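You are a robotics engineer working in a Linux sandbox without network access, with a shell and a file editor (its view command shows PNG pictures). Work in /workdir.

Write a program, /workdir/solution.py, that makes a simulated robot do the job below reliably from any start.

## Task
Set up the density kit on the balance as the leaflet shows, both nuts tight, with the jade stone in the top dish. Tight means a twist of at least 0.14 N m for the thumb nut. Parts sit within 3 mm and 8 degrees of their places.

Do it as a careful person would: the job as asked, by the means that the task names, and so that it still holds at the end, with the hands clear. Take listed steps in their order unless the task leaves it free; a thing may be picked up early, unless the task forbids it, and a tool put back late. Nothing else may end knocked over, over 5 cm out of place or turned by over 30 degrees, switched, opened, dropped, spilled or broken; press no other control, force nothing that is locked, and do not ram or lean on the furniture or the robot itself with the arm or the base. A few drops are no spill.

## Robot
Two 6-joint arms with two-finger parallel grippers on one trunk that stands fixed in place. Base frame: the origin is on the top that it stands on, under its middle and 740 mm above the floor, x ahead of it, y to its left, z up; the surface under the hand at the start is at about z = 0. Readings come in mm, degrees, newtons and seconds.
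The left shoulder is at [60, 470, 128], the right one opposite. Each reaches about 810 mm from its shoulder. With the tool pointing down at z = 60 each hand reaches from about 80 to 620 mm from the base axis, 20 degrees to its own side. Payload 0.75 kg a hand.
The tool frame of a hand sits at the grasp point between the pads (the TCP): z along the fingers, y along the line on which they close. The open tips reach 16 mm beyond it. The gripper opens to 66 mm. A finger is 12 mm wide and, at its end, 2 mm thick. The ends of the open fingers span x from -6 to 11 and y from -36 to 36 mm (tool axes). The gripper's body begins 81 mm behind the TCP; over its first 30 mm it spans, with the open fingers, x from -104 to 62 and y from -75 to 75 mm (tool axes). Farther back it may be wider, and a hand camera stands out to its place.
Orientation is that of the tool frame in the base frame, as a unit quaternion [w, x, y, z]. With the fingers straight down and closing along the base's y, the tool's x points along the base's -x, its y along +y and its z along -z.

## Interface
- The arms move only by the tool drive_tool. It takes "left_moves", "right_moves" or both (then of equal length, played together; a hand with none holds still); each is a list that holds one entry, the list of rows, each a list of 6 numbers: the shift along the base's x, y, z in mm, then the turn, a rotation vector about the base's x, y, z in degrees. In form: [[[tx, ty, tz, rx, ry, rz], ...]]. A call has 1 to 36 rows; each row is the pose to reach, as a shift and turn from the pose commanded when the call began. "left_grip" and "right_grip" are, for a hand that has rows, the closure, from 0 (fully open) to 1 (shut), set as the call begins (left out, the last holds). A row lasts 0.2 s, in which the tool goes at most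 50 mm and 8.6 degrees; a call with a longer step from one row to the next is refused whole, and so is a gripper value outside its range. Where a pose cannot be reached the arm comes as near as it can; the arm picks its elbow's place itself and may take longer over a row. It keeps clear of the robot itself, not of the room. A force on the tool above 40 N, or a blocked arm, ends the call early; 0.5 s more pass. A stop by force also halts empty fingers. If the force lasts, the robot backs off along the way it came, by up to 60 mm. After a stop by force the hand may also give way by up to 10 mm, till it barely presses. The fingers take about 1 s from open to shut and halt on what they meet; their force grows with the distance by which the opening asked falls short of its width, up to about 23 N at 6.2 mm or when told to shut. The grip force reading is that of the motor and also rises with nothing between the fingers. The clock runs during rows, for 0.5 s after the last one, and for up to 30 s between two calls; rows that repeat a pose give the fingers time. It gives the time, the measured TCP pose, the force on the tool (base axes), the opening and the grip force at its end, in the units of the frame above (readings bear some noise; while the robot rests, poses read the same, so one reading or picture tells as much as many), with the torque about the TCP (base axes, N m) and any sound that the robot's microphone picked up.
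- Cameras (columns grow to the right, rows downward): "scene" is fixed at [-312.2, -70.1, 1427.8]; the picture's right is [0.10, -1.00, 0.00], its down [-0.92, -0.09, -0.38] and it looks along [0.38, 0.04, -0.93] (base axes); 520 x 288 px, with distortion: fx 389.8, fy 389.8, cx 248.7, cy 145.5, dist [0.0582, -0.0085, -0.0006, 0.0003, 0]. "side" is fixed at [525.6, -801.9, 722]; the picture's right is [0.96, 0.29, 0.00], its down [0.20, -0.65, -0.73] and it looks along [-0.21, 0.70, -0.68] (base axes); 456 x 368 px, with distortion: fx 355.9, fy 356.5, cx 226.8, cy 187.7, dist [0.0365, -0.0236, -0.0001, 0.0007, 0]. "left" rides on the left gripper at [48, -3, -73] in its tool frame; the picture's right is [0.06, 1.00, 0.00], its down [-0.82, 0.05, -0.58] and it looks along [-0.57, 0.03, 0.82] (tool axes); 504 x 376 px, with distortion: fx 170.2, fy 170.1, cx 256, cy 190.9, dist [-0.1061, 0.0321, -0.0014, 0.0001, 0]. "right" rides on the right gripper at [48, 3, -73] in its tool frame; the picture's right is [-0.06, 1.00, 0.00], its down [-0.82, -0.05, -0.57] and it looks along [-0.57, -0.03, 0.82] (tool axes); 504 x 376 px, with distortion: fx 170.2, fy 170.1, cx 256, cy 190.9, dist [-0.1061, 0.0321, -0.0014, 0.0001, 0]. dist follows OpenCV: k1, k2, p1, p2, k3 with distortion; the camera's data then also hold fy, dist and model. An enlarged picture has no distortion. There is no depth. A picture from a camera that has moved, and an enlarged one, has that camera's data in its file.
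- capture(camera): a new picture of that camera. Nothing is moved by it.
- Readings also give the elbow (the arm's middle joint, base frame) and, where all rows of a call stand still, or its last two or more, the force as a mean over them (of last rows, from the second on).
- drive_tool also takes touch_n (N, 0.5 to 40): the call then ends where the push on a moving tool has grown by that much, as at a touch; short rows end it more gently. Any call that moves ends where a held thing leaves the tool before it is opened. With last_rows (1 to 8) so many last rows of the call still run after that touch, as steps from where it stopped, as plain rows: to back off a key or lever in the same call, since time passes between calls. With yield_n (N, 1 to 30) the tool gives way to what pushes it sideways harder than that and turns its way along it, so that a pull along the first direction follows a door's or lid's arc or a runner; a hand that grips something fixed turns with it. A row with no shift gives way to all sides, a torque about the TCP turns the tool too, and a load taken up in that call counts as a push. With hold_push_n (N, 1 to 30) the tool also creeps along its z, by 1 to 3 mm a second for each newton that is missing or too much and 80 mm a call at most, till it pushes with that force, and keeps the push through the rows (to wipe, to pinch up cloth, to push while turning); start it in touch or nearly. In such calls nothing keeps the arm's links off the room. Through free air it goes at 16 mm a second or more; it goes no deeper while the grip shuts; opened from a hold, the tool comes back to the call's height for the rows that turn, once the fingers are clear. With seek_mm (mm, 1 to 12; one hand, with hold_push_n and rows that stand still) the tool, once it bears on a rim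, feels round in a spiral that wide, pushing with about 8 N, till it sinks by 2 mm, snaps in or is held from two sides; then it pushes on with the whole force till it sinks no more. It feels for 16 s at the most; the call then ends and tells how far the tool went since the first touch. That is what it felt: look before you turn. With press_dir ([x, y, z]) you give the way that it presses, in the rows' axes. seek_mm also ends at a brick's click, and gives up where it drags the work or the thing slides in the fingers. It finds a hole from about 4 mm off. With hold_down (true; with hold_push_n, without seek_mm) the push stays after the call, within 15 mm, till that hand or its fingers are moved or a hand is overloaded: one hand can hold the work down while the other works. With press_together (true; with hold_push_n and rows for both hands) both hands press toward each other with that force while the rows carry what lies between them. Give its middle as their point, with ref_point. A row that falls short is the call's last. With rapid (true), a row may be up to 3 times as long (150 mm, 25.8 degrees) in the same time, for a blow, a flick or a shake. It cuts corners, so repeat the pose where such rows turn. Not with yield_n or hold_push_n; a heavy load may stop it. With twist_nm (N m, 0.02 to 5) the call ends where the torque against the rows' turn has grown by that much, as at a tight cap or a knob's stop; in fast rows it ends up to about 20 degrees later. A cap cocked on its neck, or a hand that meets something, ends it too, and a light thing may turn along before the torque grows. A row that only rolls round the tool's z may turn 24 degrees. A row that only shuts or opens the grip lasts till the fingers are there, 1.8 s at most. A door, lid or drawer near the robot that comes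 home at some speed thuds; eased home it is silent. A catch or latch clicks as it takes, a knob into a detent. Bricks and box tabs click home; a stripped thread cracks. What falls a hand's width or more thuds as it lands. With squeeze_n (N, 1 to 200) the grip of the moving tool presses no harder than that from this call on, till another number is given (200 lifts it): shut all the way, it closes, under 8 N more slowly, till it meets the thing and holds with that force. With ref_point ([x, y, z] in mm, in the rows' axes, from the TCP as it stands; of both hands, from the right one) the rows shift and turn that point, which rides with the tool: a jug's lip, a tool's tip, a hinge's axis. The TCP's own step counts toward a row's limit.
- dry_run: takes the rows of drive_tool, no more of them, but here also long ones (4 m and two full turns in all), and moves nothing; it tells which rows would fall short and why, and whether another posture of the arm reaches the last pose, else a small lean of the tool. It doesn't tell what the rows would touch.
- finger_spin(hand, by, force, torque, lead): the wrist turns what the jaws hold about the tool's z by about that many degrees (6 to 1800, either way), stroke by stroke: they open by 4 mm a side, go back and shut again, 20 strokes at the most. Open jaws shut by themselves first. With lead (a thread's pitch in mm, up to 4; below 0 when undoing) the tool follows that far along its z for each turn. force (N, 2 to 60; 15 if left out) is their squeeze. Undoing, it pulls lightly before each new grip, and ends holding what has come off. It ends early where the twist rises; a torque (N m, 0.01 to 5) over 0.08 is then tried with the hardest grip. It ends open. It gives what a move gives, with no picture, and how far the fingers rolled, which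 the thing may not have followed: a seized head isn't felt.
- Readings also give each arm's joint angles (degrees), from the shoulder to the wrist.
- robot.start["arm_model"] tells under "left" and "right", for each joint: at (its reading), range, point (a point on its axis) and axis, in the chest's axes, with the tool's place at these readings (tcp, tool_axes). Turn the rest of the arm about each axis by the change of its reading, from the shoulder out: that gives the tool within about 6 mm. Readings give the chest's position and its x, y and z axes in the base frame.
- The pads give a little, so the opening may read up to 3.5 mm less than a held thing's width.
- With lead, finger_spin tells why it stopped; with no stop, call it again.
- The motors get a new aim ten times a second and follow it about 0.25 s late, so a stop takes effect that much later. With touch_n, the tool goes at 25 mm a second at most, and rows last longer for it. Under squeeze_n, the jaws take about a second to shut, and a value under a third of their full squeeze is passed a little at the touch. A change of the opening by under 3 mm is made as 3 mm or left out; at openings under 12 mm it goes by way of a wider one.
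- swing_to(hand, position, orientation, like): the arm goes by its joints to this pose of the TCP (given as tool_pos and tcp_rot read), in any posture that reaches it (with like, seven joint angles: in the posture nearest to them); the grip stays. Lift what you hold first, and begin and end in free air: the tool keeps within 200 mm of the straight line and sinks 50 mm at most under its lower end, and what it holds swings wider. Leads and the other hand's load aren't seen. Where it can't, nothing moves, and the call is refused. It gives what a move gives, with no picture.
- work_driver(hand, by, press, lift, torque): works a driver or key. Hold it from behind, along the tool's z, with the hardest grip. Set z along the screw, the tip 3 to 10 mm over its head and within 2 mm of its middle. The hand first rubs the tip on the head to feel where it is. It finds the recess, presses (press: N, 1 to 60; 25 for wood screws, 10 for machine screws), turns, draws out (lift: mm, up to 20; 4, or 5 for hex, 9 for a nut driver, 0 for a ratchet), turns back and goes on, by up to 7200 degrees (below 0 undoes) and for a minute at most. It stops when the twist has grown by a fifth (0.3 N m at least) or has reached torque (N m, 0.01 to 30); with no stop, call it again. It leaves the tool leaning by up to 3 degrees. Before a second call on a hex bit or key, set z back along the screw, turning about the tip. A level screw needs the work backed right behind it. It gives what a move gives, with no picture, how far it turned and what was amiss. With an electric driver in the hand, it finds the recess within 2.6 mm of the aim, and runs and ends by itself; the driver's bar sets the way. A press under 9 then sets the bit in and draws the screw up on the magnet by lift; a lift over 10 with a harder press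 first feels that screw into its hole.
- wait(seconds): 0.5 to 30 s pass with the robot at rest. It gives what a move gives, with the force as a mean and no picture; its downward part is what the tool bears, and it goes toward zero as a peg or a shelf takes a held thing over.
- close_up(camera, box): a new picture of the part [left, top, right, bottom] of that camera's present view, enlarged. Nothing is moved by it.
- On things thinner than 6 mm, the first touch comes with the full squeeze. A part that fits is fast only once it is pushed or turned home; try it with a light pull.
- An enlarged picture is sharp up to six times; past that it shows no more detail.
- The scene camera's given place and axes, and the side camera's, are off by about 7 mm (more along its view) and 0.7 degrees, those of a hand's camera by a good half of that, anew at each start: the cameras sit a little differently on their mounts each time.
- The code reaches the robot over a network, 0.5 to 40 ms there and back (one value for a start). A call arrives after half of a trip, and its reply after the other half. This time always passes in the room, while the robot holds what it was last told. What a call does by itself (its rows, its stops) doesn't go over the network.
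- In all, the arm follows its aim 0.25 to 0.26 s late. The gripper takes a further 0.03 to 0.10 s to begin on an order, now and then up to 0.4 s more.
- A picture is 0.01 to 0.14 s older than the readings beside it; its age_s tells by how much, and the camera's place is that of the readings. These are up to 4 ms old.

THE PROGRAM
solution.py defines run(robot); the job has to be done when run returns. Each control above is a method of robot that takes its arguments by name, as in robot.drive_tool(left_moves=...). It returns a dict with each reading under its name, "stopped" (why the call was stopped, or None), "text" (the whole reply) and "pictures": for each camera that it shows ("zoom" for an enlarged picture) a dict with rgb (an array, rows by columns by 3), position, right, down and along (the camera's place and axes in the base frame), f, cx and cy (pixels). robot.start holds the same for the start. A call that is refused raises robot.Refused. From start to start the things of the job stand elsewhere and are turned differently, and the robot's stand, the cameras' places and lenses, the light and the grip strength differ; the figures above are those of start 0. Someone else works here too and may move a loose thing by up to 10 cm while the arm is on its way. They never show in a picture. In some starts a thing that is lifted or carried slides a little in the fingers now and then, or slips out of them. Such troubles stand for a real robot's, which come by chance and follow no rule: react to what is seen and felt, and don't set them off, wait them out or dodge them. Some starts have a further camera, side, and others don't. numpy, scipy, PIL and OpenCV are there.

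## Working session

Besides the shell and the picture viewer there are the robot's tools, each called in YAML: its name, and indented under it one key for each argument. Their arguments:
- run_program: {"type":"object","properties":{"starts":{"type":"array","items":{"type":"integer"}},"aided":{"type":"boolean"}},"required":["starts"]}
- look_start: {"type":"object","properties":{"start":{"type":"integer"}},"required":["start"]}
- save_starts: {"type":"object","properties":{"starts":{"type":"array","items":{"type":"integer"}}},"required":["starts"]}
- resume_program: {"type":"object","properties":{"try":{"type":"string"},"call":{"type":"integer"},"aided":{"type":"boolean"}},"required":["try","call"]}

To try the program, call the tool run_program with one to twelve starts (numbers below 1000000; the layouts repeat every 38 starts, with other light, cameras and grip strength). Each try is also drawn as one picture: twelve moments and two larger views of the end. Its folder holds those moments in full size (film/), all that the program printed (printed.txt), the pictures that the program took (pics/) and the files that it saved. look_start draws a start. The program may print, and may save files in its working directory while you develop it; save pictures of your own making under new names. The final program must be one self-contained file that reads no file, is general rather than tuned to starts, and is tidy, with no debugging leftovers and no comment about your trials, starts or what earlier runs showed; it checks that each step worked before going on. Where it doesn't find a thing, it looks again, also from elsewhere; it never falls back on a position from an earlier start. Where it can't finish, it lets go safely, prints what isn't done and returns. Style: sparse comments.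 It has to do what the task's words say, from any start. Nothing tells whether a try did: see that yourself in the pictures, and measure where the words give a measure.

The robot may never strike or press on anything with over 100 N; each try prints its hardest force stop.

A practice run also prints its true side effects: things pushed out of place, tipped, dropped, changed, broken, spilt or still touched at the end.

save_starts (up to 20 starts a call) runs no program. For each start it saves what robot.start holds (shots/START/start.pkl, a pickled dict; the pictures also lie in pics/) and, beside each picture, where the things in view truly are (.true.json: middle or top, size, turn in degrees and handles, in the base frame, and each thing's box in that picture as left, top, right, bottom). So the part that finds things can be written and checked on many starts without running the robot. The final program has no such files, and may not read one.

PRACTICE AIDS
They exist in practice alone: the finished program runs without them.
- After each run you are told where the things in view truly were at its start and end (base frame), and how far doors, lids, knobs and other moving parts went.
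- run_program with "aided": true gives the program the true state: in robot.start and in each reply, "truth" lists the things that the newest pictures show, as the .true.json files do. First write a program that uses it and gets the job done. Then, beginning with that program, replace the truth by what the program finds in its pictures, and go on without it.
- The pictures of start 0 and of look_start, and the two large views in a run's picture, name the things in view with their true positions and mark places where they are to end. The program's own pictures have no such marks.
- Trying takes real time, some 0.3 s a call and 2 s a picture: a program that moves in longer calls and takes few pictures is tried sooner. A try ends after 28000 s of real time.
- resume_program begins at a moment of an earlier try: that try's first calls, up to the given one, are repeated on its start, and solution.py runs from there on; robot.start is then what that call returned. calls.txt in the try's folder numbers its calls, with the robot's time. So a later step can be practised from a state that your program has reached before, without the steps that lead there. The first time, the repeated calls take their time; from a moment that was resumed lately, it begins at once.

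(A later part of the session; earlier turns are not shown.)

```bash
cd /workdir; cat src/h_job.py
```

```text
# ---------------------------------------------------------------- the job
def step(name, base, seat, gate, slack, short=0.0, lift=45, ahead=0.0):
    """The hand sets the part down short of its seat by short. From gate above that it is in a hole with that slack,
    which is sought first at ahead beyond where the hand's camera sees it."""
    return SimpleNamespace(name=name, base=base, seat=seat, gate=gate, slack=slack, short=short, lift=lift, ahead=ahead)


THREAD, PITCH = 4.8, 0.8
FULL_TURN = 360 * THREAD / PITCH
NUT_SQUEEZE = 24  # the fingers slip before the twist overloads the frame's pin
STEPS = [
    step('collar', 'balance', shift(z=DECK), 22.5, 0.9),
    step('frame', 'balance', shift(z=53), 11, 0.8),
    step('weight', 'frame', shift(79.7, 0, 12), 11, 0.9, ahead=0.8),
    step('weight', 'frame', shift(-79.7, 0, 12), 11, 0.9, ahead=0.8),
    step('bridge', 'balance', shift(z=36.5), 5, 0.5),
    step('beaker', 'bridge', shift(z=39), 6, 1.0),
    step('post', 'bridge', shift(0, -43.1, 39), 16, 0.35),
    step('thermometer', 'post', shift(0, 25, 9.6), 68, 0.9, lift=80, ahead=0.6),
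    step('bar', 'frame', shift(z=129), 22, 0.7),
    step('nut', 'frame', shift(50, 0, 139), 12 - THREAD, 0.7, THREAD),
    step('nut', 'frame', shift(-50, 0, 139), 12 - THREAD, 0.7, THREAD),
    step('hanger', 'bar', shift(z=-92), 102, 1.5, lift=112),
    step('dish', 'hanger', shift(z=112), 7, 0.8),
    step('jade', 'dish', shift(z=11.5), 3, 3.5, 3.5),
]
STORED = {
    'thermometer': step('thermometer', 'holder', shift(-5, -6, 60), 68, 0.9),
    'hanger': step('hanger', 'holder', shift(52, -6, 26), 102, 1.5),
}
TIPS = (4, 0, 12)
GRID = np.mgrid[-3:3.1:0.25, -3:3.1:0.25].reshape(2, -1).T
ROCKING = spread(0.3, 0.3, 0.4, 2.5, 2.5, 1)
ASTRAY = spread(2, 2, 2, 3, 3, 3)


class Job:
    def __init__(self, robot):
        self.robot, self.belief = robot, Belief()
        self.arms = [Arm(robot, self.belief, side) for side in ('left', 'right')]
        names = ['balance', 'holder', 'leaflet'] + [s.name for s in STEPS]
        self.things = [Thing(self.belief, name) for name in names]
        for name, s in STORED.items():
            self.the(name).put(self.the('holder'), s.seat, spread(1, 1, 0.4, 1, 1, 0.1))
            self.the(name).located = True
        self.eyes = Eyes(robot, self.belief, self.arms, self.things)
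        self.plan = Planner(self.arms, self.things)
        self.placed, self.last, self.ready, self.inspected = {}, self.arms[0], False, False

    def the(self, name):
        return next(t for t in self.things if t.name == name)

    # ------------------------------------------------------------ moving about
    @staticmethod
    def moving(arm, stopped):
        if stopped:
            raise Trouble('the %s arm was stopped: %s' % (arm.side, stopped))

    def go(self, arm, T, **options):
        self.moving(arm, arm.follow(*self.plan.way(arm, T), **options))

    def slide(self, arm, T, pace=0.4, **options):
        self.moving(arm, arm.follow(arm.line(T), pace, **options))

    def hop(self, arm, T, rise, free=True):
        self.moving(arm, arm.hop(T, rise, free))

    def back_off(self, arm, height):
        """Straight up, as far as the arm reaches."""
        for T in (raised(arm.hand.pose, share * height) for share in (1, 0.7, 0.45, 0.2)):
            if arm.joints(T) is not None:
                return self.slide(arm, T)

    def rise(self):
        """Both hands up over all that may stand on the table."""
        for arm in self.arms:
            for q in self.plan.above(arm, arm.q, 210 - arm.hand.pose[2, 3]) if arm.hand.pose[2, 3] < 190 else ():
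                self.go(arm, fk(arm.base, q), rest=0)

    def park(self, arm):
        T = shift(300, 480 * arm.sign - 20, 300) @ ry(175)
        if norm(diff(T, arm.hand.pose)[:3]) > 30 and not arm.held:
            self.go(arm, T, rest=0)

    def use(self, arm):
        self.park(self.plan.other(arm))
        self.last = arm

    def view(self, arm, point, distance, taken=(), floor=0):
        """Bring the hand's camera to see the point; gives the tool's pose, or None."""
        T = self.plan.view(arm, point, distance, taken, floor)[1]
        if T is not None:
            self.use(arm)
            self.go(arm, T)
        return T

    # ------------------------------------------------------------ finding
    def learn_arm(self, arm):
        """Learn the camera's place on the hand, then the joints' offsets from views of the balance."""
        for width in (26, 66):
            arm.grip(width)
            self.eyes.calibrate(arm)
        balance, taken, good = self.the('balance'), [], 0
        floor = 0 if all(t.found and not t.doubtful for t in self.things) else 175
        for distance in (260, 220, 190, 190, 240):
            T = self.view(arm, apply(balance.pose, (0, -15, 42)), distance, taken, floor) if good < 3 else None
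            if T is not None:
                taken.append(T)
                good += bool(self.eyes.match(balance, self.eyes.picture(arm, bounds(balance, 15)), arm))
        if not good:
            balance.located = False
            raise Trouble('the %s hand does not see the balance' % arm.side)
        arm.known = True

    def look_at(self, point, distance, share, taken=(), floor=0):
        """Bring the empty hand before the point that sees the greatest share(arm, pose); gives that arm or None."""
        best = NEVER, None, None
        for arm in [a for a in self.arms if not a.held]:
            cost, T = self.plan.view(arm, point, distance, taken, floor, lambda *view: 10 * share(*view))
            best = min(best, (cost + (arm is not self.last), T, arm), key=lambda b: b[0])
        _, T, arm = best
        if arm:
            self.use(arm)
            arm.grip(66)
            self.go(arm, T)
        return arm

    def look_closely(self, thing, taken=()):
        distance = 130 + np.ptp(bounds(thing), axis=0).max() / 2
        return self.look_at(thing.middle, distance, lambda arm, T: self.eyes.shows(arm, T, thing), taken)

    def examine(self, thing):
        """Tell from near by whether it truly is the thing, and how it lies."""
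        middle, points, taken, thing.doubtful = thing.middle, bounds(thing, 22), [], False
        level = DECK * (bounds(thing)[:, 2].min() > DECK / 2)
        for _ in range(2):
            thing.located = True
            arm = self.look_closely(thing, taken)
            if not arm:
                return
            taken.append(arm.hand.pose)
            self.lose(thing)
            self.eyes.identify([thing], self.eyes.picture(arm, points), arm, (middle[:2] - 20, middle[:2] + 20), level, True)
            if thing.found:
                return
        thing.located = thing.sure
        self.eyes.duds.append((thing.name, thing.pose[:3, 3]))

    def examine_doubtful(self):
        for thing in self.things:
            if thing.found and thing.doubtful and all(arm.known for arm in self.arms):
                self.examine(thing)

    def search(self, wanted, near=None):
        """Look for the things until they are found: round the point near first, then all over the table."""
        self.eyes.expect(near)
        for k in range(13):
            if all(t.found for t in wanted):
                break
            self.rise()
            if k in (0 if near is None else 2, 8):
                for arm in self.arms:
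                    self.park(arm)
                self.eyes.search(self.eyes, TABLE)
            else:
                point, odds = self.eyes.likeliest()
                arm = self.look_at(point, 340, lambda arm, T: odds @ self.eyes.sees(arm, T, PLACES) / odds.sum(), (), 190)
                if arm:
                    self.eyes.search(arm, np.clip((point[:2] - 190, point[:2] + 190), *TABLE))
            self.examine_doubtful()

    def seek(self, thing, s):
        """Find a part: in a seat over which it was lost, or on the table."""
        last = thing.pose
        for home in [h for h in (s, STORED.get(s.name)) if h and thing.fell]:
            base, seat = self.seat_of(home)
            if base.found and norm((base.pose @ seat - last)[:2, 3]) < 25:
                thing.put(base, seat @ shift(z=home.short), spread(1, 1, 1.5, 1, 1, 0.1))
                thing.located = True
                arm = self.look_closely(thing)
                if arm and self.see(arm, thing, 2):
                    return
                thing.put(None, last, np.eye(6))
                self.lose(thing)
        root = thing.root if thing.located else thing
        self.search([root], root.middle if root.pose[:2, 3].any() else None)

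    def lose(self, thing, fell=False):
        thing.hang_on(None)
        thing.located, thing.fell, thing.turned, thing.firm = False, thing.fell or fell, 0.0, 0

    # ------------------------------------------------------------ looking
    def see(self, arm, thing, doubt=0.0):
        """Look at a thing that stands somewhere, perhaps up to some times doubt (mm) off where it is believed."""
        margin = 4 + 2.5 * (doubt + np.sqrt(np.diag(self.belief.doubt(thing, arm.camera))[:3].max()))
        pic = self.eyes.picture(arm, bounds(thing, margin))
        wider = spread(doubt, doubt, 0.7 * doubt, 1, 1, doubt / 2) if doubt else None
        if thing.parent in self.things:
            self.eyes.match(thing.parent, pic, arm, wider)
        return self.eyes.match(thing, pic, arm, wider)

    def see_held(self, arm, pic=None, jolt=1):
        """Find how the held thing sits between the fingers, in which it may slide and pivot."""
        thing = arm.held
        pads = shift(4, 0, 10)
        thing.loosen(about(thing.local, pads, spread(0.1, 0.02, 0.1, 0.05, 0.25 * jolt, 0.05)))
        pic = pic or self.eyes.picture(arm, bounds(thing, 8))
        seen = self.eyes.match(thing, pic, arm, about(thing.local, pads, spread(2, 0.2, 2, 1, 5, 1)))
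        if seen is False:
            wider = about(thing.local, pads, spread(4, 0.3, 4, 1.5, 12, 1.5))
            if thing.name == 'frame':
                wider += about(thing.local, pose(pads[:3, 3], thing.local[:3, :3]), spread(0, 0, 0, 0, 0, 14))
            seen = self.eyes.match(thing, self.eyes.picture(arm, bounds(thing, 30)), arm, wider)
        arm.unseen = 0 if seen else arm.unseen + (seen is False)
        if arm.unseen > 2 or not arm.gripping:
            raise Trouble('the %s is not seen in the hand' % thing.name)
        return seen

    def see_kit(self, arm, points):
        """Fit the balance and all that is on it in one picture; gives the picture and what fitted."""
        pic, seen = self.eyes.picture(arm, points), {}
        for thing in [self.the('balance'), *self.placed.values()]:
            rocks = thing.name == 'frame'
            if thing.parent:
                thing.loosen(spread(0.03, 0.03, 0.03, *[0.12 if rocks else 0.04] * 3))
            seen[thing] = self.eyes.match(thing, pic, arm, ROCKING if rocks else None)
            if rocks and seen[thing] is False:
                seen[thing] = self.eyes.match(thing, pic, arm, spread(0.5, 0.5, 3, 5, 5, 3))
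            thing.missed = 0 if seen[thing] else thing.missed + (seen[thing] is False)
        return pic, seen

    def see_seat(self, arm, base, seat, s, whole=False, jolt=1):
        """One picture of the held thing where it meets the rim of its seat, and of what is round that."""
        thing = arm.held
        low, high = thing.shape.skin()[1:]
        level = np.clip(s.gate - self.stance(thing, base, seat, s)[1], 0, high[2] - 5)
        reach = np.maximum(high[:2] + 6, 42 if base.name == 'bar' else 26)
        points = [corners(thing.pose, *zip(np.r_[low[:2], level] - 3, np.r_[high[:2] + 3, min(high[2], level + 25)])),
                  corners(base.pose @ seat, *zip(np.r_[-reach, max(s.gate - 24, -6)], np.r_[reach, s.gate]))]
        if whole:
            points += [bounds(t) for t in (base, thing, base.root)]
        pic, seen = self.see_kit(arm, np.vstack(points))
        if base not in seen:
            seen[base] = self.eyes.match(base, pic, arm)
        self.see_held(arm, pic, jolt)
        return any(seen.values())

    # ------------------------------------------------------------ taking and setting down
    def settle(self, arm, goal, point, limits, tries=5):
        """Hop until the point, carried by the tool, is within the limits of where the tool's pose goal has it.

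        The goal is raised where the tool comes to bear on something."""
        bias = np.zeros(6)
        for attempt in range(tries + 1):
            miss = np.r_[apply(arm.hand.pose, point) - apply(goal, point), diff(arm.hand.pose, goal)[3:]]
            share = np.abs(miss) / limits
            if arm.bears:
                goal, miss[2], bias[2] = raised(goal, max(miss[2] + 0.6, 0)), 0, 0
            elif max(norm(share[:2]), *share[2:]) < 1 + 0.1 * attempt:
                return True
            bias += 0.3 * np.clip(miss, -2, 2) * (attempt > 0)
            if attempt < tries:
                self.hop(arm, moved(goal, -bias), 5)
        return False

    def close_on(self, arm, thing, G, width):
        arm.grip(0)
        if not width - 5 < arm.width < width + 3:
            raise Trouble('the grip on the %s reads %.1f mm' % (thing.name, arm.width))
        thing.hang_on(arm.hand)
        arm.held, arm.held_width, arm.unseen = thing, arm.width, 0
        A = adjoint(G @ shift(4, 0, 10))
        thing.loosen(A @ spread(0.5, 2, 0.4, 1.5, 1.0, 2 * (thing.kind.period > 0 or G[2, 2] > -0.5)) @ A.T)
        off = untwist(inv(G @ shift(4, 0, 10)) @ inv(thing.local) @ shift(4, 0, 10))
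        H = np.linalg.inv(spread(99, 0.25, 99, 0.6, 99, 0.6 if thing.name in ('bar', 'bridge', 'post') else 99))
        self.belief.learn(np.linalg.inv(A) @ self.belief.between(thing, arm.hand), H, H @ off)

    def still_there(self, arm, thing, doubt, blind=False):
        """Make sure of the thing below the hand, or else give it up as moved."""
        seen = self.see(arm, thing, doubt)
        if seen is False or not (seen or blind):
            if self.see(arm, thing, 12):
                return
            self.eyes.duds.append((thing.name, thing.pose[:3, 3]))
            if thing.parent is self.the('holder') and not self.see(arm, thing.parent):
                thing = thing.parent
            self.lose(thing)
            raise Trouble('the %s is not where it was' % thing.name)

    def pick(self, arm, thing, G, width, lift, spare=18):
        self.use(arm)
        arm.grip(min(66, width + spare))
        self.go(arm, raised(thing.pose @ G, 45))
        self.still_there(arm, thing, 7)
        arm.misses.append(thing.pose @ G)
        for height in (24, 7):
            if norm((thing.pose @ G - arm.hand.pose)[:2, 3]) > 20:
                raise Trouble('the %s has been moved' % thing.name)
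            self.slide(arm, raised(thing.pose @ G, height))
            self.still_there(arm, thing, 0, True)
            if height > 10:
                self.settle(arm, raised(thing.pose @ G, height), TIPS, (3.5, 3.5, 6, 2, 2, 2))
< truncated lines 305-455 >
...ist's friction. The fingers may slip before the higher ones are reached.
                first = 0.2 if nut.turned < FULL_TURN + 200 and not nut.firm else 0.17
                nut.firm += sum(arm.twist > limit for limit in (first, 0.24, 0.275))
        return a

    def screw(self, arm, base, seat, G):
        """Run the held nut down its thread stroke by stroke, and tighten it."""
        nut = arm.held
        nut.hang_on(base)
        arm.held = None
        for _ in range(60):
            X = base.pose @ seat @ pose((inv(seat) @ nut.local)[:3, 3])
            span = self.plan.arc(arm, nut, X, G, 36)
            arm.grip(0, NUT_SQUEEZE)
            turned = self.stroke(arm, nut, X, span)
            if nut.tight:
                self.slide(arm, raised(arm.hand.pose, -1.5), 0.2, free=False)
            arm.relax()
            arm.grip(36)
            depth = THREAD * min(nut.turned / FULL_TURN, 1)
            nut.put(base, seat @ shift(z=-depth), spread(0.25, 0.25, 0.5, 0.5, 0.5, 0.1))
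            if nut.tight:
                return self.back_off(arm, 30)
            if span < 20 or nut.turned > 2 * FULL_TURN:
                break
            self.swivel(arm, nut.pose, G, turned, 0)
            pic, _ = self.see_kit(arm, corners(nut.pose, (-35, 35), (-25, 25), (-12, 20)))
            if not self.eyes.match(nut, pic, arm, spread(1, 1, 1.5, 1, 1, 0.1)):
                raise Trouble('the nut is not seen on its stud')
            self.settle(arm, base.pose @ seat @ pose((inv(seat) @ nut.local)[:3, 3]) @ G, TIPS, (1.5, 1.5, 1.4, 1.5, 1.5, 3))
        raise Trouble('the nut does not get tight')

    def regrip(self, nut, base, seats):
        """Take hold of a nut that is on its thread already."""
        ends = self.plan.strokes(nut, [base.pose @ X for X in seats], nut.kind.grips, 45, 12)
        if not ends:
            raise Trouble('no grip turns the nut')
        (arm, i), (_, k) = min(ends.items(), key=lambda e: e[1][0] + nut.kind.grips[e[0][1]][2])
        nut.relabel(rz(yaw_of(inv(nut.local) @ seats[k])))
        self.pick(arm, nut, *nut.kind.grips[i][:2], 0)
        return arm, nut.kind.grips[i][0], seats[k]

    # ------------------------------------------------------------ one part from its place to its seat
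    def seat_of(self, s):
        base, seat = self.the(s.base), s.seat
        if s.name == 'post' and apply(base.on(self.the('balance')), seat[:3, 3])[1] > 0:
            seat = rz(180) @ seat
        return base, seat

    def hand_over(self, giver, X, G, width):
        taker, thing = self.plan.other(giver), giver.held
        taker.grip(min(66, width + 14))
        self.go(giver, X @ inv(thing.local))
        self.see_held(giver)
        self.go(taker, thing.pose @ G @ shift(z=-60))
        try:
            for back in (28, 14, 0):
                seen = self.see(taker, thing, 3 * (back > 20))
                if not seen and back < 20:
                    raise Trouble('the %s hand does not see the %s' % (taker.side, thing.name))
                self.slide(taker, thing.pose @ G @ shift(z=-back))
            self.see(taker, thing)
            self.settle(taker, thing.pose @ G, TIPS, (1.3, 1.3, 1.3, 1.2, 1.2, 1.2))
            self.close_on(taker, thing, G, width)
            giver.held = None
        finally:
            empty = taker if giver.held else giver
            empty.grip(min(66, (width if giver.held else giver.width) + 15))
            self.slide(empty, empty.hand.pose @ shift(z=-50))
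            self.use(self.plan.other(empty))
        self.see_held(taker)

    def fetch(self, thing, base, seats, s):
        """Get the thing into a hand that can set it on one of the seats; gives that arm, the grip and the seat."""
        grips, upright = thing.kind.grips, thing.pose[2, 2] > 0.8
        finish = self.plan.strokes if s.name == 'nut' else self.plan.holds
        ends = finish(thing, [base.pose @ X for X in seats], grips, s.gate + 22, 12)
        onward = {key: cost + grips[key[1]][2] for key, (cost, _) in ends.items()}
        takes, lift = (grips, s.lift) if upright else (self.plan.takes(thing), 45)
        if not upright:
            ways = self.plan.rightings(thing, takes, onward)
            onward = {key: way[0] for key, way in ways.items()}
        for spare in (18, 18, 8, 8):
            self.park(self.last)
            turns = thing.turns()
            starts = self.plan.holds(thing, [thing.pose @ S for S in turns], takes, lift, spare)
            cost, key = min(((starts[k][0] + onward[k], k) for k in starts if k in onward), default=(NEVER, None),
                            key=lambda c: c[0])
            spot = None
            if cost > min(onward.values(), default=0) + 4 and thing.parent is None:
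                first = {k: c + takes[k[1]][2] / 2 for k, (c, _) in starts.items()}
                other, via, X = self.plan.stopover(thing, takes, first, onward)
                if other + 2 < cost:
                    key, spot = via, X
            if key is None:
                continue
            (arm, i), (G, width, _) = key, takes[key[1]]
            thing.relabel(turns[starts[key][1]])
            self.pick(arm, thing, G, width, lift, spare)
            if spot is not None:
                self.put_down(arm, spot)
                continue
            if not upright:
                _, i, spin, X = ways[key]
                if X is None:
                    self.stow(arm)
                    raise Trouble('the %s had to be stood up' % thing.name)
                thing.relabel(spin)
                self.hand_over(arm, X @ spin, *grips[i][:2])
                arm = self.plan.other(arm)
            return arm, grips[i][0], seats[ends[arm, i][1]]
        if thing.parent is None:
            self.eyes.duds.append((thing.name, thing.pose[:3, 3]))
            self.lose(thing)
        raise Trouble('no grip brings the %s to its place' % thing.name)

    def in_hand(self, thing, base, seats, s):
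        """As fetch, for a thing that is held already; one that is held unfitly is put down."""
        for arm in self.arms:
            if arm.held is thing:
                self.see_held(arm)
                grip = inv(thing.local), arm.width, 0
                finish = self.plan.strokes if s.name == 'nut' else self.plan.holds
                end = finish(thing, [base.pose @ X for X in seats], [grip], s.gate + 22, 12).get((arm, 0))
                if end:
                    return arm, grip[0], seats[end[1]]
                self.stow(arm)
                raise Trouble('the %s had to be put down' % thing.name)
        return None

    def in_place(self, thing, s, leeway=0.0):
        base, seat = self.seat_of(s)
        T = inv(seat) @ thing.on(base)
        low, high = thing.shape.skin()[1:]
        miss = apply(T, (low + high) / 2) - (low + high) / 2 if not thing.kind.period else T[:3, 3]
        turned = abs(wrap(yaw_of(T), thing.kind.period)) if thing.kind.period else 0
        return norm(miss[:2]) < 2 + s.slack and abs(miss[2]) < 2.5 + leeway and max(angle(T[:3, 2], UP), turned) < 7.5

    def covered(self, thing):
        """Whether a later part sits on or over the thing, which then cannot have gone."""
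        over = {'collar': 'frame', 'beaker': 'post'}.get(thing.name)
        return any(t.parent is thing or t.name == over for t in self.placed.values())

    def confirm(self, arm, thing, s):
        """See the part in its place, if need be from other sides too."""
        taken, ever = [], False
        while arm:
            pic, _ = self.see_kit(arm, bounds(thing, 25))
            seen = self.eyes.match(thing, pic, arm, ASTRAY * (1 + 3 * len(taken)))
            if seen and self.in_place(thing, s):
                return
            ever = ever or seen
            taken.append(arm.hand.pose)
            arm = len(taken) < 4 and self.look_closely(thing, taken)
        if not ever and not self.covered(thing):
            self.lose(thing, True)
        raise Trouble('the %s is not in its place' % thing.name)

    def centre(self, arm, stone, s):
        """Nudge the stone to the middle of the dish by closing the fingers half way, just over the rim."""
        base, seat = self.seat_of(s)
        for _ in range(4):
            x, y, _ = (inv(seat) @ stone.on(base))[:3, 3]
            grips = [seat @ grasp((0, 0, 7), 6.5, np.degrees(np.arctan2(y, x)) + a + skew, tilt)
                     for skew in (0, -20, 20) for a in (-90, 90) for tilt in (0, 10, 20, 30)]
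            k = self.plan.best_pose(arm, [base.pose @ G for G in grips], np.eye(4), 34, 30, self.plan.obstacles(arm, [stone, base]))[1]
            if np.hypot(x, y) < 1.9 or k is None:
                return
            self.use(arm)
            arm.grip(34)
            self.go(arm, raised(base.pose @ grips[k], 25))
            for height in (8, 0):
                self.see_kit(arm, bounds(stone, 25))
                self.settle(arm, raised(base.pose @ grips[k], height), TIPS, (0.8, 0.8, 0.7, 2, 2, 4))
            arm.grip(21, 3)
            arm.grip(34)
            stone.put(base, seat, spread(1.5, 1.5, 0.3, 0.5, 0.5, 0.1))
            self.back_off(arm, 30)
            self.confirm(arm, stone, s)

    def part_for(self, s):
        """Of the parts of that name, the one on the seat, or else the one on the seat's side of the table."""
        base, seat = self.seat_of(s)
        goal = (base.pose @ seat)[:3, 3]
        side = min(self.arms, key=lambda arm: norm(goal - arm.base))
        spare = [t for t in self.things if t.name == s.name and t not in self.placed.values()]
        return min(spare, key=lambda t: (t.parent not in self.eyes.hands, not t.found, norm(t.pose[:3, 3] - goal) > 30,
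                                         norm(t.pose[:3, 3] - side.base)))

    def mount(self, k):
        s = STEPS[k]
        if not self.part_for(s).found:
            self.seek(self.part_for(s), s)
        thing, (base, seat) = self.part_for(s), self.seat_of(s)
        if not thing.found:
            thing.fell, self.eyes.duds = True, []
            raise Trouble('the %s is not to be found' % s.name)
        seats = [seat @ S @ shift(z=s.short) for S in thing.kind.turns]
        if thing.parent is base and self.in_place(thing, s, s.short):
            arm = self.last
            if s.name == 'nut' and not thing.tight:
                arm, G, start = self.regrip(thing, base, seats)
        else:
            arm, G, start = self.in_hand(thing, base, seats, s) or self.fetch(thing, base, seats, s)
            self.insert(arm, base, start, s)
        if s.name == 'nut' and arm.held:
            self.screw(arm, base, start, G)
        elif arm.held:
            self.let_go(arm, base, start @ shift(z=-s.short), s.slack)
        self.confirm(arm, thing, s)
        if s.name == 'jade':
            self.centre(arm, thing, s)
        self.placed[k] = thing

    # ------------------------------------------------------------ when something has gone wrong
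    def stow(self, arm):
        """Set the held thing down where it is safe."""
        thing, G = arm.held, inv(arm.held.local)
        arm.unseen, obstacles = -9, self.plan.obstacles(arm, [thing])
        if thing.name in STORED:
            s, holder = STORED[thing.name], self.the('holder')
            seats = [s.seat @ S for S in thing.kind.turns]
            k = self.plan.best_pose(arm, [holder.pose @ X for X in seats], G, opening(arm.width), 45, obstacles)[1]
            if k is not None:
                self.insert(arm, holder, seats[k], s)
                return self.let_go(arm, holder, seats[k], s.slack)
        for rests, drop in ((thing.kind.rests, 0), (thing.kind.falls, 0), (thing.kind.rests + [np.eye(4)], 8)):
            X = self.plan.stand(arm, thing, G, arm.width, sorted(rests, key=lambda R: -R[2, :3] @ thing.pose[2, :3]), drop)
            if X is not None:
                self.put_down(arm, X)
                return self.lose(thing, True)
        raise Trouble('there is no place to put the %s down' % thing.name)

    def clear_hands(self, stow=True):
        for arm in self.arms:
            if arm.held and not arm.gripping:
                self.lose(arm.held, True)
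                arm.held = None
            if arm.held and stow:
                self.stow(arm)
            elif not arm.held and arm.hand.pose[2, 3] < 260:
                arm.grip(max(arm.width, min(arm.held_width + 14, 66)))
                for q in self.plan.above(arm, arm.q, 25):
                    arm.follow(self.plan.sample(arm, [arm.q, q]), 0.4, free=False)

    # ------------------------------------------------------------ the whole
    def prepare(self):
        self.search([self.the('balance')])
        if not self.the('balance').found:
            raise Trouble('the balance is not to be found')
        for arm in self.arms:
            if not arm.known:
                self.learn_arm(arm)
        self.examine_doubtful()
        self.search(self.things)
        self.ready = True

    def check_again(self, k):
        thing = self.placed.pop(k)
        thing.missed = 0
        self.confirm(self.last, thing, STEPS[k])
        self.placed[k] = thing

    def inspect(self):
        """Look the finished kit over; a part that is seen out of its place counts as not done."""
        self.view(self.last, apply(self.the('balance').pose, (0, 0, 130)), 210)
        pic, seen = self.see_kit(self.last, np.vstack([bounds(t, 10) for t in self.placed.values()]))
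        for k, thing in list(self.placed.items()):
            if seen[thing] is False and not self.covered(thing) or not self.in_place(thing, STEPS[k]):
                self.check_again(k)
        self.inspected = True

    def left_to_do(self):
        return [k for k in range(len(STEPS)) if k not in self.placed]

    def advance(self):
        missed = [k for k, t in self.placed.items() if t.missed > 4 and not self.covered(t)]
        if not self.ready:
            self.prepare()
        elif missed and not any(arm.held for arm in self.arms):
            self.check_again(missed[0])
        elif self.left_to_do():
            self.mount(self.left_to_do()[0])
        else:
            self.inspect()

    def attempt(self, action):
        try:
            action()
            return True
        except Exception as trouble:
            print('Trouble:', trouble)
            return False

    def work(self):
        failures = 0
        for _ in range(4 * len(STEPS)):
            if self.inspected or failures > 6:
                break
            if failures:
                self.attempt(lambda: self.clear_hands(stow=failures % 3 == 0))
            failures = 0 if self.attempt(self.advance) else failures + 1
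        if failures:
            self.attempt(self.clear_hands)
        for arm in self.arms:
            self.attempt(lambda: self.park(arm))


def run(robot):
    job = Job(robot)
    job.work()
    left = [STEPS[k].name for k in job.left_to_do()]
    print('Not done: ' + ', '.join(left) if left else 'The density kit is set up.')
```

```bash
cd /workdir; sed -n 290,460p src/h_job.py
```

```text
            raise Trouble('the %s is not where it was' % thing.name)

    def pick(self, arm, thing, G, width, lift, spare=18):
        self.use(arm)
        arm.grip(min(66, width + spare))
        self.go(arm, raised(thing.pose @ G, 45))
        self.still_there(arm, thing, 7)
        arm.misses.append(thing.pose @ G)
        for height in (24, 7):
            if norm((thing.pose @ G - arm.hand.pose)[:2, 3]) > 20:
                raise Trouble('the %s has been moved' % thing.name)
            self.slide(arm, raised(thing.pose @ G, height))
            self.still_there(arm, thing, 0, True)
            if height > 10:
                self.settle(arm, raised(thing.pose @ G, height), TIPS, (3.5, 3.5, 6, 2, 2, 2))
        self.slide(arm, thing.pose @ G, 0.2)
        self.settle(arm, thing.pose @ G, TIPS, (1.5, 1.5, 1.1, 1.5, 1.5, 1.5))
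        if norm((thing.pose @ G - arm.hand.pose)[:3, 3]) > 4.5:
            raise Trouble('the %s hand does not get at the %s' % (arm.side, thing.name))
        home = thing.pose
        self.close_on(arm, thing, G, width)
        arm.misses.pop()
        self.draw_out(arm, home, 0, lift)

    def draw_out(self, arm, home, start, end):
        """Lift the held thing along the axis of the pose home, keeping its foot on that axis."""
        thing = arm.held
        for height in np.linspace(start, end, int(np.ceil((end - start) / 45)) + 1)[1:]:
            self.slide(arm, raised(home, height) @ inv(thing.local))
            self.see_held(arm)
            if thing.name == 'hanger' and 60 < height < 85:
                self.settle(arm, raised(home, height) @ inv(thing.local), thing.local[:3, 3], (1.5, 1.5, 4, 2, 2, 4))

    def let_go(self, arm, base, seat=None, slack=0.0):
        thing = arm.held
        arm.relax()
        thing.hang_on(base)
        # A hard grip that is opened at once flicks light things away.
        arm.grip(0, 3)
        arm.held = None
        arm.grip(min(66, arm.width + 13))
        if seat is not None:
            thing.put(base, seat, spread(slack / 2, slack / 2, 0.5, 0.5, 0.5, 1))
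        self.back_off(arm, 30)

    def put_down(self, arm, X):
        thing = arm.held
        self.go(arm, raised(X, 40) @ inv(thing.local))
        self.see_held(arm)
        self.slide(arm, raised(X, 5) @ inv(thing.local))
        self.settle(arm, raised(X, 5) @ inv(thing.local), TIPS, (4, 4, 3, 1.2, 1.2, 4))
        self.slide(arm, raised(X, -2.5) @ inv(thing.local), 0.2, free=False, rest=1)
        self.let_go(arm, None)
        thing.lay(moved(X, diff(thing.pose, X) * (1, 1, 0, 0, 0, 1)), 3, 3)

    # ------------------------------------------------------------ fitting a part into its seat
    @staticmethod
    def stance(thing, base, seat, s):
        """How the thing misses its seat at the level of the rim, and its height over the seat."""
        T = inv(seat) @ thing.on(base)
        x, y, _ = apply(T, (0, 0, np.clip(s.gate - T[2, 3], 0, s.gate)))
        return np.array([x, y, 0, 0, 0, yaw_of(T) * (thing.kind.period > 0)]), T[2, 3]

    @staticmethod
    def over(arm, base, seat, height, aside=np.zeros(6)):
        """The tool's pose that has the held thing at the height over its seat."""
        return base.pose @ seat @ shift(z=height) @ twist(aside) @ inv(arm.held.local)

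    def sink(self, arm, base, seat, s, aside):
        """Lower the held thing in its hole as far as it goes; gives the height left."""
        now, stride = self.stance(arm.held, base, seat, s)[1], 6
        for _ in range(10):
            goal = self.over(arm, base, seat, max(now - stride, -1.5 if now < 8 else 3), aside)
            self.slide(arm, goal, 0.25, free=False, rest=1)
            before, now = now, self.stance(arm.held, base, seat, s)[1]
            if now < 0.8 or now > before - 1.5:
                break
            stride = min(2 * stride, 25)
        self.see_seat(arm, base, seat, s)
        return self.stance(arm.held, base, seat, s)[1]

    def touch_rim(self, thing, base, seat, s):
        """Take in that the held thing bears on the rim of its seat."""
        T = inv(seat) @ thing.on(base)
        self.belief.pin(thing, base, seat @ raised(T, s.gate - T[2, 3]), (99, 99, 0.8, 99, 99, 99))

    def tap(self, arm, base, seat, s):
        """Tap the held thing onto its seat, learning from each miss where the arm lands and where the hole is."""
        level, bias, odds, aloft, deep, idle, press = s.gate, np.zeros(6), None, True, 0, 0.0, 0.0
        for k in range(26):
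            if odds is None:
                odds = (1 + ((GRID - (s.ahead, 0)) ** 2).sum(1) / 0.7) ** -2.2
            aside = np.r_[max(GRID, key=lambda p: odds @ np.exp(-((GRID - p) ** 2).sum(1) / 0.7)), 0, 0, 0, 0]
            low = level + 3 if aloft else max(level - 4.5, -2) - press
            self.hop(arm, self.over(arm, base, seat, low, aside - bias), max(level + 4 - low, 5) + press / 2, aloft)
            self.see_seat(arm, base, seat, s, whole=k % 9 == 8, jolt=1 if aloft else 3)
            miss, now = self.stance(arm.held, base, seat, s)
            if not aloft and (now < level - 2 or now < 1.5) and norm(miss[:2]) < s.slack + 2.5:
                level = now if now < 0.8 else self.sink(arm, base, seat, s, aside - bias)
                if level < 1.5:
                    return True
                odds = None
                continue
            deep += max(level, now) < min(0.35 * s.gate, 5.5)
            if deep == 2:
                return True
            if aloft:
                idle, press = max(idle, arm.push), max(press, 0.6 * min(now - low, 6))
            else:
                touches, high = arm.push > idle + 2.5, max(now - level, 0)
                press = np.clip(press + 0.35 * (idle + 4 - arm.push) + 0.6 * high * (not touches), 0, 12)
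                if level == s.gate and -1.5 < now - level < (6 if touches else 1.5):
                    self.touch_rim(arm.held, base, seat, s)
                    miss, _ = self.stance(arm.held, base, seat, s)
                trust = 0.7 if touches else 0.45 * (high < 1.5)
                odds = odds * (1 - trust * np.exp(-((GRID - miss[:2]) ** 2).sum(1) / (2 * s.slack ** 2)))
            bias += (0.5 if k == 0 else max(0.4, 0.8 - 0.1 * k)) * np.clip(miss - aside, -2.5, 2.5)
            aloft = level > s.gate - 2 and norm((miss - aside)[:2]) > 1.6 + 0.1 * k
        return False

    def insert(self, arm, base, seat, s):
        thing = arm.held
        self.go(arm, self.over(arm, base, seat, s.gate + 22))
        if not self.see_seat(arm, base, seat, s, whole=True, jolt=4):
            self.find_again(arm, base.root)
            self.go(arm, self.over(arm, base, seat, s.gate + 22))
        self.see_seat(arm, base, seat, s)
        self.slide(arm, self.over(arm, base, seat, s.gate + 6), 0.3)
        if s.name == 'jade':
            for height in (4, 0):
                self.see_seat(arm, base, seat, s)
                self.settle(arm, self.over(arm, base, seat, height), TIPS, (0.9, 0.9, 0.8, 2, 2, 4))
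        elif not self.tap(arm, base, seat, s):
            arm.misses.append(self.over(arm, base, seat, 0))
            self.draw_out(arm, base.pose @ seat, self.stance(thing, base, seat, s)[1], s.gate + 22)
            raise Trouble('the %s does not go in' % thing.name)

    def find_again(self, arm, thing):
        """Follow the balance or the holder, with all that is on it, when it has been moved."""
        for owner in (arm, self.eyes):
            if self.eyes.match(thing, self.eyes.picture(owner, bounds(thing, 100)), owner, spread(35, 35, 1, 0, 0, 10)):
                return
        raise Trouble('the %s is not where it was' % thing.name)

    # ------------------------------------------------------------ the nuts
    def swivel(self, arm, X, H, start, end, **options):
        """Turn the tool, at H on the pose X, clockwise down the thread; gives how far it went."""
        before, path = arm.hand.pose, [arm.q]
        for a in np.linspace(start, end, int(abs(end - start) / 5) + 2)[1:]:
            q = ik(arm.base, X @ shift(z=-PITCH * a / 360) @ rz(-a) @ H, path[-1])
            if q is None:
                break
            path.append(q)
        arm.follow(path, **options)
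        return wrap(-yaw_of(arm.hand.pose @ inv(before)) - 155) + 155

    def stroke(self, arm, nut, X, span):
        """One clockwise stroke, in short steps where the nut may come home; gives how far it went."""
        H, a, least = inv(X) @ arm.hand.pose, 0, arm.width - 1.7
        while a < span and arm.gripping and arm.width > least and not nut.tight:
            resists = a > 0 and arm.twist > 0.09 or nut.firm
            end = min(span, a + max(FULL_TURN - 50 - nut.turned, 6 if resists else 13))
            nut.turned += self.swivel(arm, X, H, a, end, free=False)
            a = end
            if nut.turned > 0.9 * FULL_TURN and arm.gripping:
                # The reading includes the wrist's friction. The fingers may slip before the higher ones are reached.
                first = 0.2 if nut.turned < FULL_TURN + 200 and not nut.firm else 0.17
                nut.firm += sum(arm.twist > limit for limit in (first, 0.24, 0.275))
        return a

    def screw(self, arm, base, seat, G):
```

```bash
cd /workdir; grep -n "Trouble\|STEP\|step" runs/037_start27/log.txt | cut -c1-170 | head -70; ls runs/037_start27 | head -50
```

```text
43:  68   241 === STEP (0, 'collar') clock 92.7
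102: 114   386 === STEP (1, 'frame') clock 156.3
151: 147   507 === STEP (2, 'weight') clock 206.0
162: 195   575 TROUBLE Trouble('the left hand does not get at the weight') pick<fetch<mount<advance
164: 197   579 === STEP (2, 'weight') clock 244.0
211: 260   735 === STEP (3, 'weight') clock 315.3
277: 301   894 === STEP (4, 'bridge') clock 399.8
299: 323  1045 TROUBLE Trouble('the balance is not where it was') find_again<insert<mount<advance
301: 323  1045 === STEP (4, 'bridge') clock 457.9
310: 328  1069 TROUBLE Trouble('the bridge is not seen in the hand') see_held<see_seat<insert<mount<advance
312: 328  1069 === STEP (4, 'bridge') clock 463.6
315: 330  1073 TROUBLE Trouble('the bridge is not seen in the hand') see_held<in_hand<mount<advance
323: 344  1173 === STEP (4, 'bridge') clock 499.1
465: 447  1690 TROUBLE Trouble('the bridge does not go in') insert<mount<advance
467: 447  1690 === STEP (4, 'bridge') clock 688.1
550: 484  1842 === STEP (5, 'beaker') clock 741.5
603: 560  2012 === STEP (6, 'post') clock 825.2
607: 565  2038 TROUBLE Trouble('the post has been moved') pick<fetch<mount<advance
609: 567  2042 === STEP (6, 'post') clock 844.7
611: 568  2055 TROUBLE Trouble('no grip brings the post to its place') fetch<mount<advance
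613: 568  2055 === STEP (6, 'post') clock 851.3
623: 613  2108 TROUBLE Trouble('the post has been moved') pick<fetch<mount<advance
625: 615  2114 === STEP (6, 'post') clock 884.7
628: 642  2143 TROUBLE Trouble('the post has been moved') pick<fetch<mount<advance
630: 644  2148 === STEP (6, 'post') clock 904.3
633: 694  2181 TROUBLE Trouble('the post has been moved') pick<fetch<mount<advance
635: 696  2184 === STEP (6, 'post') clock 923.6
638: 730  2210 TROUBLE Trouble('the post has been moved') pick<fetch<mount<advance
640: 732  2214 === STEP (6, 'post') clock 940.7
643: 759  2239 TROUBLE Trouble('the post has been moved') pick<fetch<mount<advance
calls.pkl
calls.txt
ck_0_68.pkl
ck_1_114.pkl
ck_2_147.pkl
ck_2_197.pkl
ck_3_260.pkl
ck_4_301.pkl
ck_4_323.pkl
ck_4_328.pkl
ck_4_344.pkl
ck_4_447.pkl
ck_5_484.pkl
ck_6_560.pkl
ck_6_567.pkl
ck_6_568.pkl
ck_6_615.pkl
ck_6_644.pkl
ck_6_696.pkl
ck_6_732.pkl
film
film.png
log.txt
m
pics
printed.txt
solution.py
start.pkl
v
```

```bash
cd /workdir; sed -n 148,335p runs/037_start27/log.txt | grep -v CHECKPOINT | cut -c1-190 | grep -v "    fit" | head -120
```

```text
 147   507 confirm> frame [  -0.2   -0.1   -0.3    0.     0.1 -179.9]
 147   507 === STEP (2, 'weight') clock 206.0
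 178   522 pick left weight tilt 40 q [-78.  49.  61. -42.  73. 101.]
 185   553     CATCH UP weight 0.08 -> 0.56 n55 [ 31.06 -16.82   9.08  -0.15   0.65  -0.01]
 186   558 settle> True [ 0.19  0.35 -1.39  0.31  0.2   0.11]
 189   561     CATCH UP weight 0.43 -> 0.82 n57 [22.48  0.32 -9.41  0.12  0.06  0.01]
 195   575 settle> False [-0.75 -5.53 22.97 -0.83 -0.01 -0.02]
 195   575 TROUBLE Trouble('the left hand does not get at the weight') pick<fetch<mount<advance
 197   579 === STEP (2, 'weight') clock 244.0
 228   606 pick right weight tilt 49 q [  76.   20.  123.   64.   58. -135.]
 235   627 settle> True [ 1.56  0.35 -0.37 -0.29 -0.13 -0.01]
 238   633 settle> True [-0.24 -0.86 -0.28  0.13  0.17  0.06]
 238   633 close_on [ 0.25  0.9   0.17  0.   -0.2  -0.1 ]
 239   635 close_on> width 22.3
 241   642 insert right weight q [ 82.  44.  63. -49.  88. 111.]
 244   689     CATCH UP weight 0.65 -> 0.71 n39 [ 1.09  0.01 -0.53  0.09 -0.16 -0.01]
 244   689 see_seat> miss [1.82 2.04] h 33.1 yaw 0.0 tilt 0.7 sd [1.5 0.3 0.5] F [-0.7, -10.0, -2.1]
 245   691 see_seat> miss [0.54 1.82] h 33.5 yaw 0.0 tilt 0.6 sd [0.7 0.2 0.2] F [-0.7, -10.0, -2.1]
 248   704 see_seat> miss [ 0.   -0.38] h 13.9 yaw -0.0 tilt 0.2 sd [0.5 0.2 0.2] F [-0.2, -0.9, 0.9]
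 250   712     CATCH UP frame 0.27 -> 0.62 n327 [-0.29 -0.19  0.08  0.24  2.7   0.49]
 250   712 see_seat> miss [-0.21 -0.17] h 10.7 yaw -0.0 tilt 2.8 sd [0.4 0.1 0.2] F [-0.5, 2.0, 1.7]
 252   719 see_seat> miss [ 1.32 -0.26] h 5.6 yaw 0.0 tilt 1.2 sd [0.4 0.2 0.2] F [0.6, 2.7, 2.0]
 255   726 see_seat> miss [1.75 0.17] h -0.2 yaw 0.0 tilt 0.1 sd [0.4 0.2 0.2] F [-0.3, -0.6, 1.9]
 255   726 sink> -0.2
 260   735     CATCH UP frame 0.63 -> 0.68 n457 [-0.26  0.46  0.62  0.02  2.01  0.2 ]
 260   735 see_kit> frame [ 0.34 -0.03  0.21 -0.46 -3.44  0.1 ]
 260   735 confirm> weight [  -0.3   -0.2    0.    -0.2   -0.1 -120. ]
 260   735 === STEP (3, 'weight') clock 315.3
 261   743 pick right weight tilt 40 q [ -18.   19.  117.   35.   72. -143.]
 266   753 settle> True [-1.08  0.66 -1.1   0.06  0.09  0.02]
 269   756 settle> True [ 0.86  0.31  0.13  0.09 -0.04 -0.13]
 269   756 close_on [-0.13 -0.89 -0.06  0.13 -0.07  0.06]
 270   757 close_on> width 22.7
 272   761 insert right weight q [ 36.   6. 119.  46.  47. -92.]
 274   771     CATCH UP weight 0.50 -> 0.56 n41 [-0.   -0.03 -0.26  0.07  0.95 -0.01]
 274   771 see_seat> miss [-0.05  2.84] h 30.4 yaw 0.0 tilt 0.9 sd [1.4 0.3 0.6] F [0.2, -0.2, 2.0]
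 275   773 see_seat> miss [0.04 2.7 ] h 29.9 yaw 0.0 tilt 0.6 sd [0.6 0.2 0.3] F [0.2, -0.2, 2.0]
 278   780 see_seat> miss [ 0.78 -0.67] h 13.2 yaw -0.0 tilt 0.3 sd [0.5 0.1 0.2] F [-2.1, -1.6, 1.1]
 280   785 see_seat> miss [1.59 0.11] h 6.3 yaw 0.0 tilt 0.2 sd [0.4 0.1 0.2] F [-0.3, -0.1, 3.4]
 283   792     CATCH UP frame 0.35 -> 0.60 n180 [-0.22 -0.2  -0.4  -1.22 -2.87  0.93]
 283   792 see_seat> miss [ 1.38 -0.24] h 5.5 yaw -0.0 tilt 3.1 sd [0.4 0.1 0.2] F [1.5, 1.9, -0.1]
 283   792 sink> 5.5
 285   804     CATCH UP frame 0.54 -> 0.65 n155 [ 0.28  0.2   0.02 -0.16  1.35 -0.2 ]
 285   804 see_seat> miss [ 1.28 -0.21] h -0.4 yaw 0.0 tilt 1.3 sd [0.4 0.1 0.2] F [1.0, -1.0, 3.0]
 290   825 see_kit> frame [ 0.45 -0.06 -0.1   0.14 -2.27  0.57]
 290   825     CATCH UP weight 0.67 -> 0.80 n97 [ 1.33 -0.27 -3.4   0.03 -2.77 -0.01]
 293   853 look_at> right [ 314. -152.   71.] d144
 294   855     CATCH UP frame 0.52 -> 0.68 n467 [ 0.29  0.08  0.14  0.3  -2.44 -0.07]
 294   855 see_kit> frame [ 0.04 -0.11 -0.17 -0.19  0.2   0.44]
 296   865 look_at> right [ 314. -152.   68.] d144
 297   866 see_kit> frame [-0.09 -0.18 -0.11 -0.21  0.24  0.45]
 300   891 look_at> right [ 314. -152.   68.] d144
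 301   894 see_kit> frame [-0.1  -0.13 -0.25 -0.16  0.16  0.33]
 301   894 confirm> weight [ 1.1 -0.1 -2.3  0.7 -2.6  0. ]
 301   894 === STEP (4, 'bridge') clock 399.8
 303   906 pick left bridge tilt 30 q [-38.  13. 116. -18.  76. 151.]
 309   924 settle> True [-0.48  0.1  -2.79  0.1   0.05  0.34]
 313   933 settle> True [ 0.61 -0.76  1.03  0.04 -0.25  0.09]
 313   933 close_on [-0.03  0.76 -1.19 -0.01  0.24 -0.1 ]
 314   937 close_on> width 39.2
 316   943 insert left bridge q [-80.  53.  38.  30.  89. -90.]
 321  1039 see_seat> miss [-52.51  15.89] h 28.1 yaw 8.7 tilt 3.9 sd [1.2 1.2 1.7] F [-1.2, 34.3, 5.3] UNSEEN NOKIT
 321  1039 find_again balance
 323  1045 TROUBLE Trouble('the balance is not where it was') find_again<insert<mount<advance
 323  1045 === STEP (4, 'bridge') clock 457.9
 325  1050 insert left bridge q [-80.  53.  38.  30.  89. -90.]
 328  1069 TROUBLE Trouble('the bridge is not seen in the hand') see_held<see_seat<insert<mount<advance
 328  1069 === STEP (4, 'bridge') clock 463.6
 330  1073 TROUBLE Trouble('the bridge is not seen in the hand') see_held<in_hand<mount<advance
 330  1073 stow bridge
 330  1073 put_down [480. 240.   0.]
 339  1154 settle> True [-4.32 -0.72  7.55  0.08  0.67 -0.32]
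 344  1173 lose bridge
 344  1173 === STEP (4, 'bridge') clock 499.1
 347  1188 look_at> left [480 240   5] d340
 353  1200   FOUND bridge left 0.73 [442. 230.  28.] yaw 12 lean 72
 353  1200 searched left missing []
 353  1200 examine bridge
 355  1217 look_at> left [442. 230.  28.] d198
 355  1217 lose bridge
 356  1222   FOUND bridge left 0.69 [442. 230.  28.] yaw 12 lean 72
 357  1234 pick left bridge tilt 23 q [-36.  20. 102.   5.  34.  40.]
 362  1248 settle> True [ 0.17  1.57  3.57 -0.58 -0.76  0.53]
```

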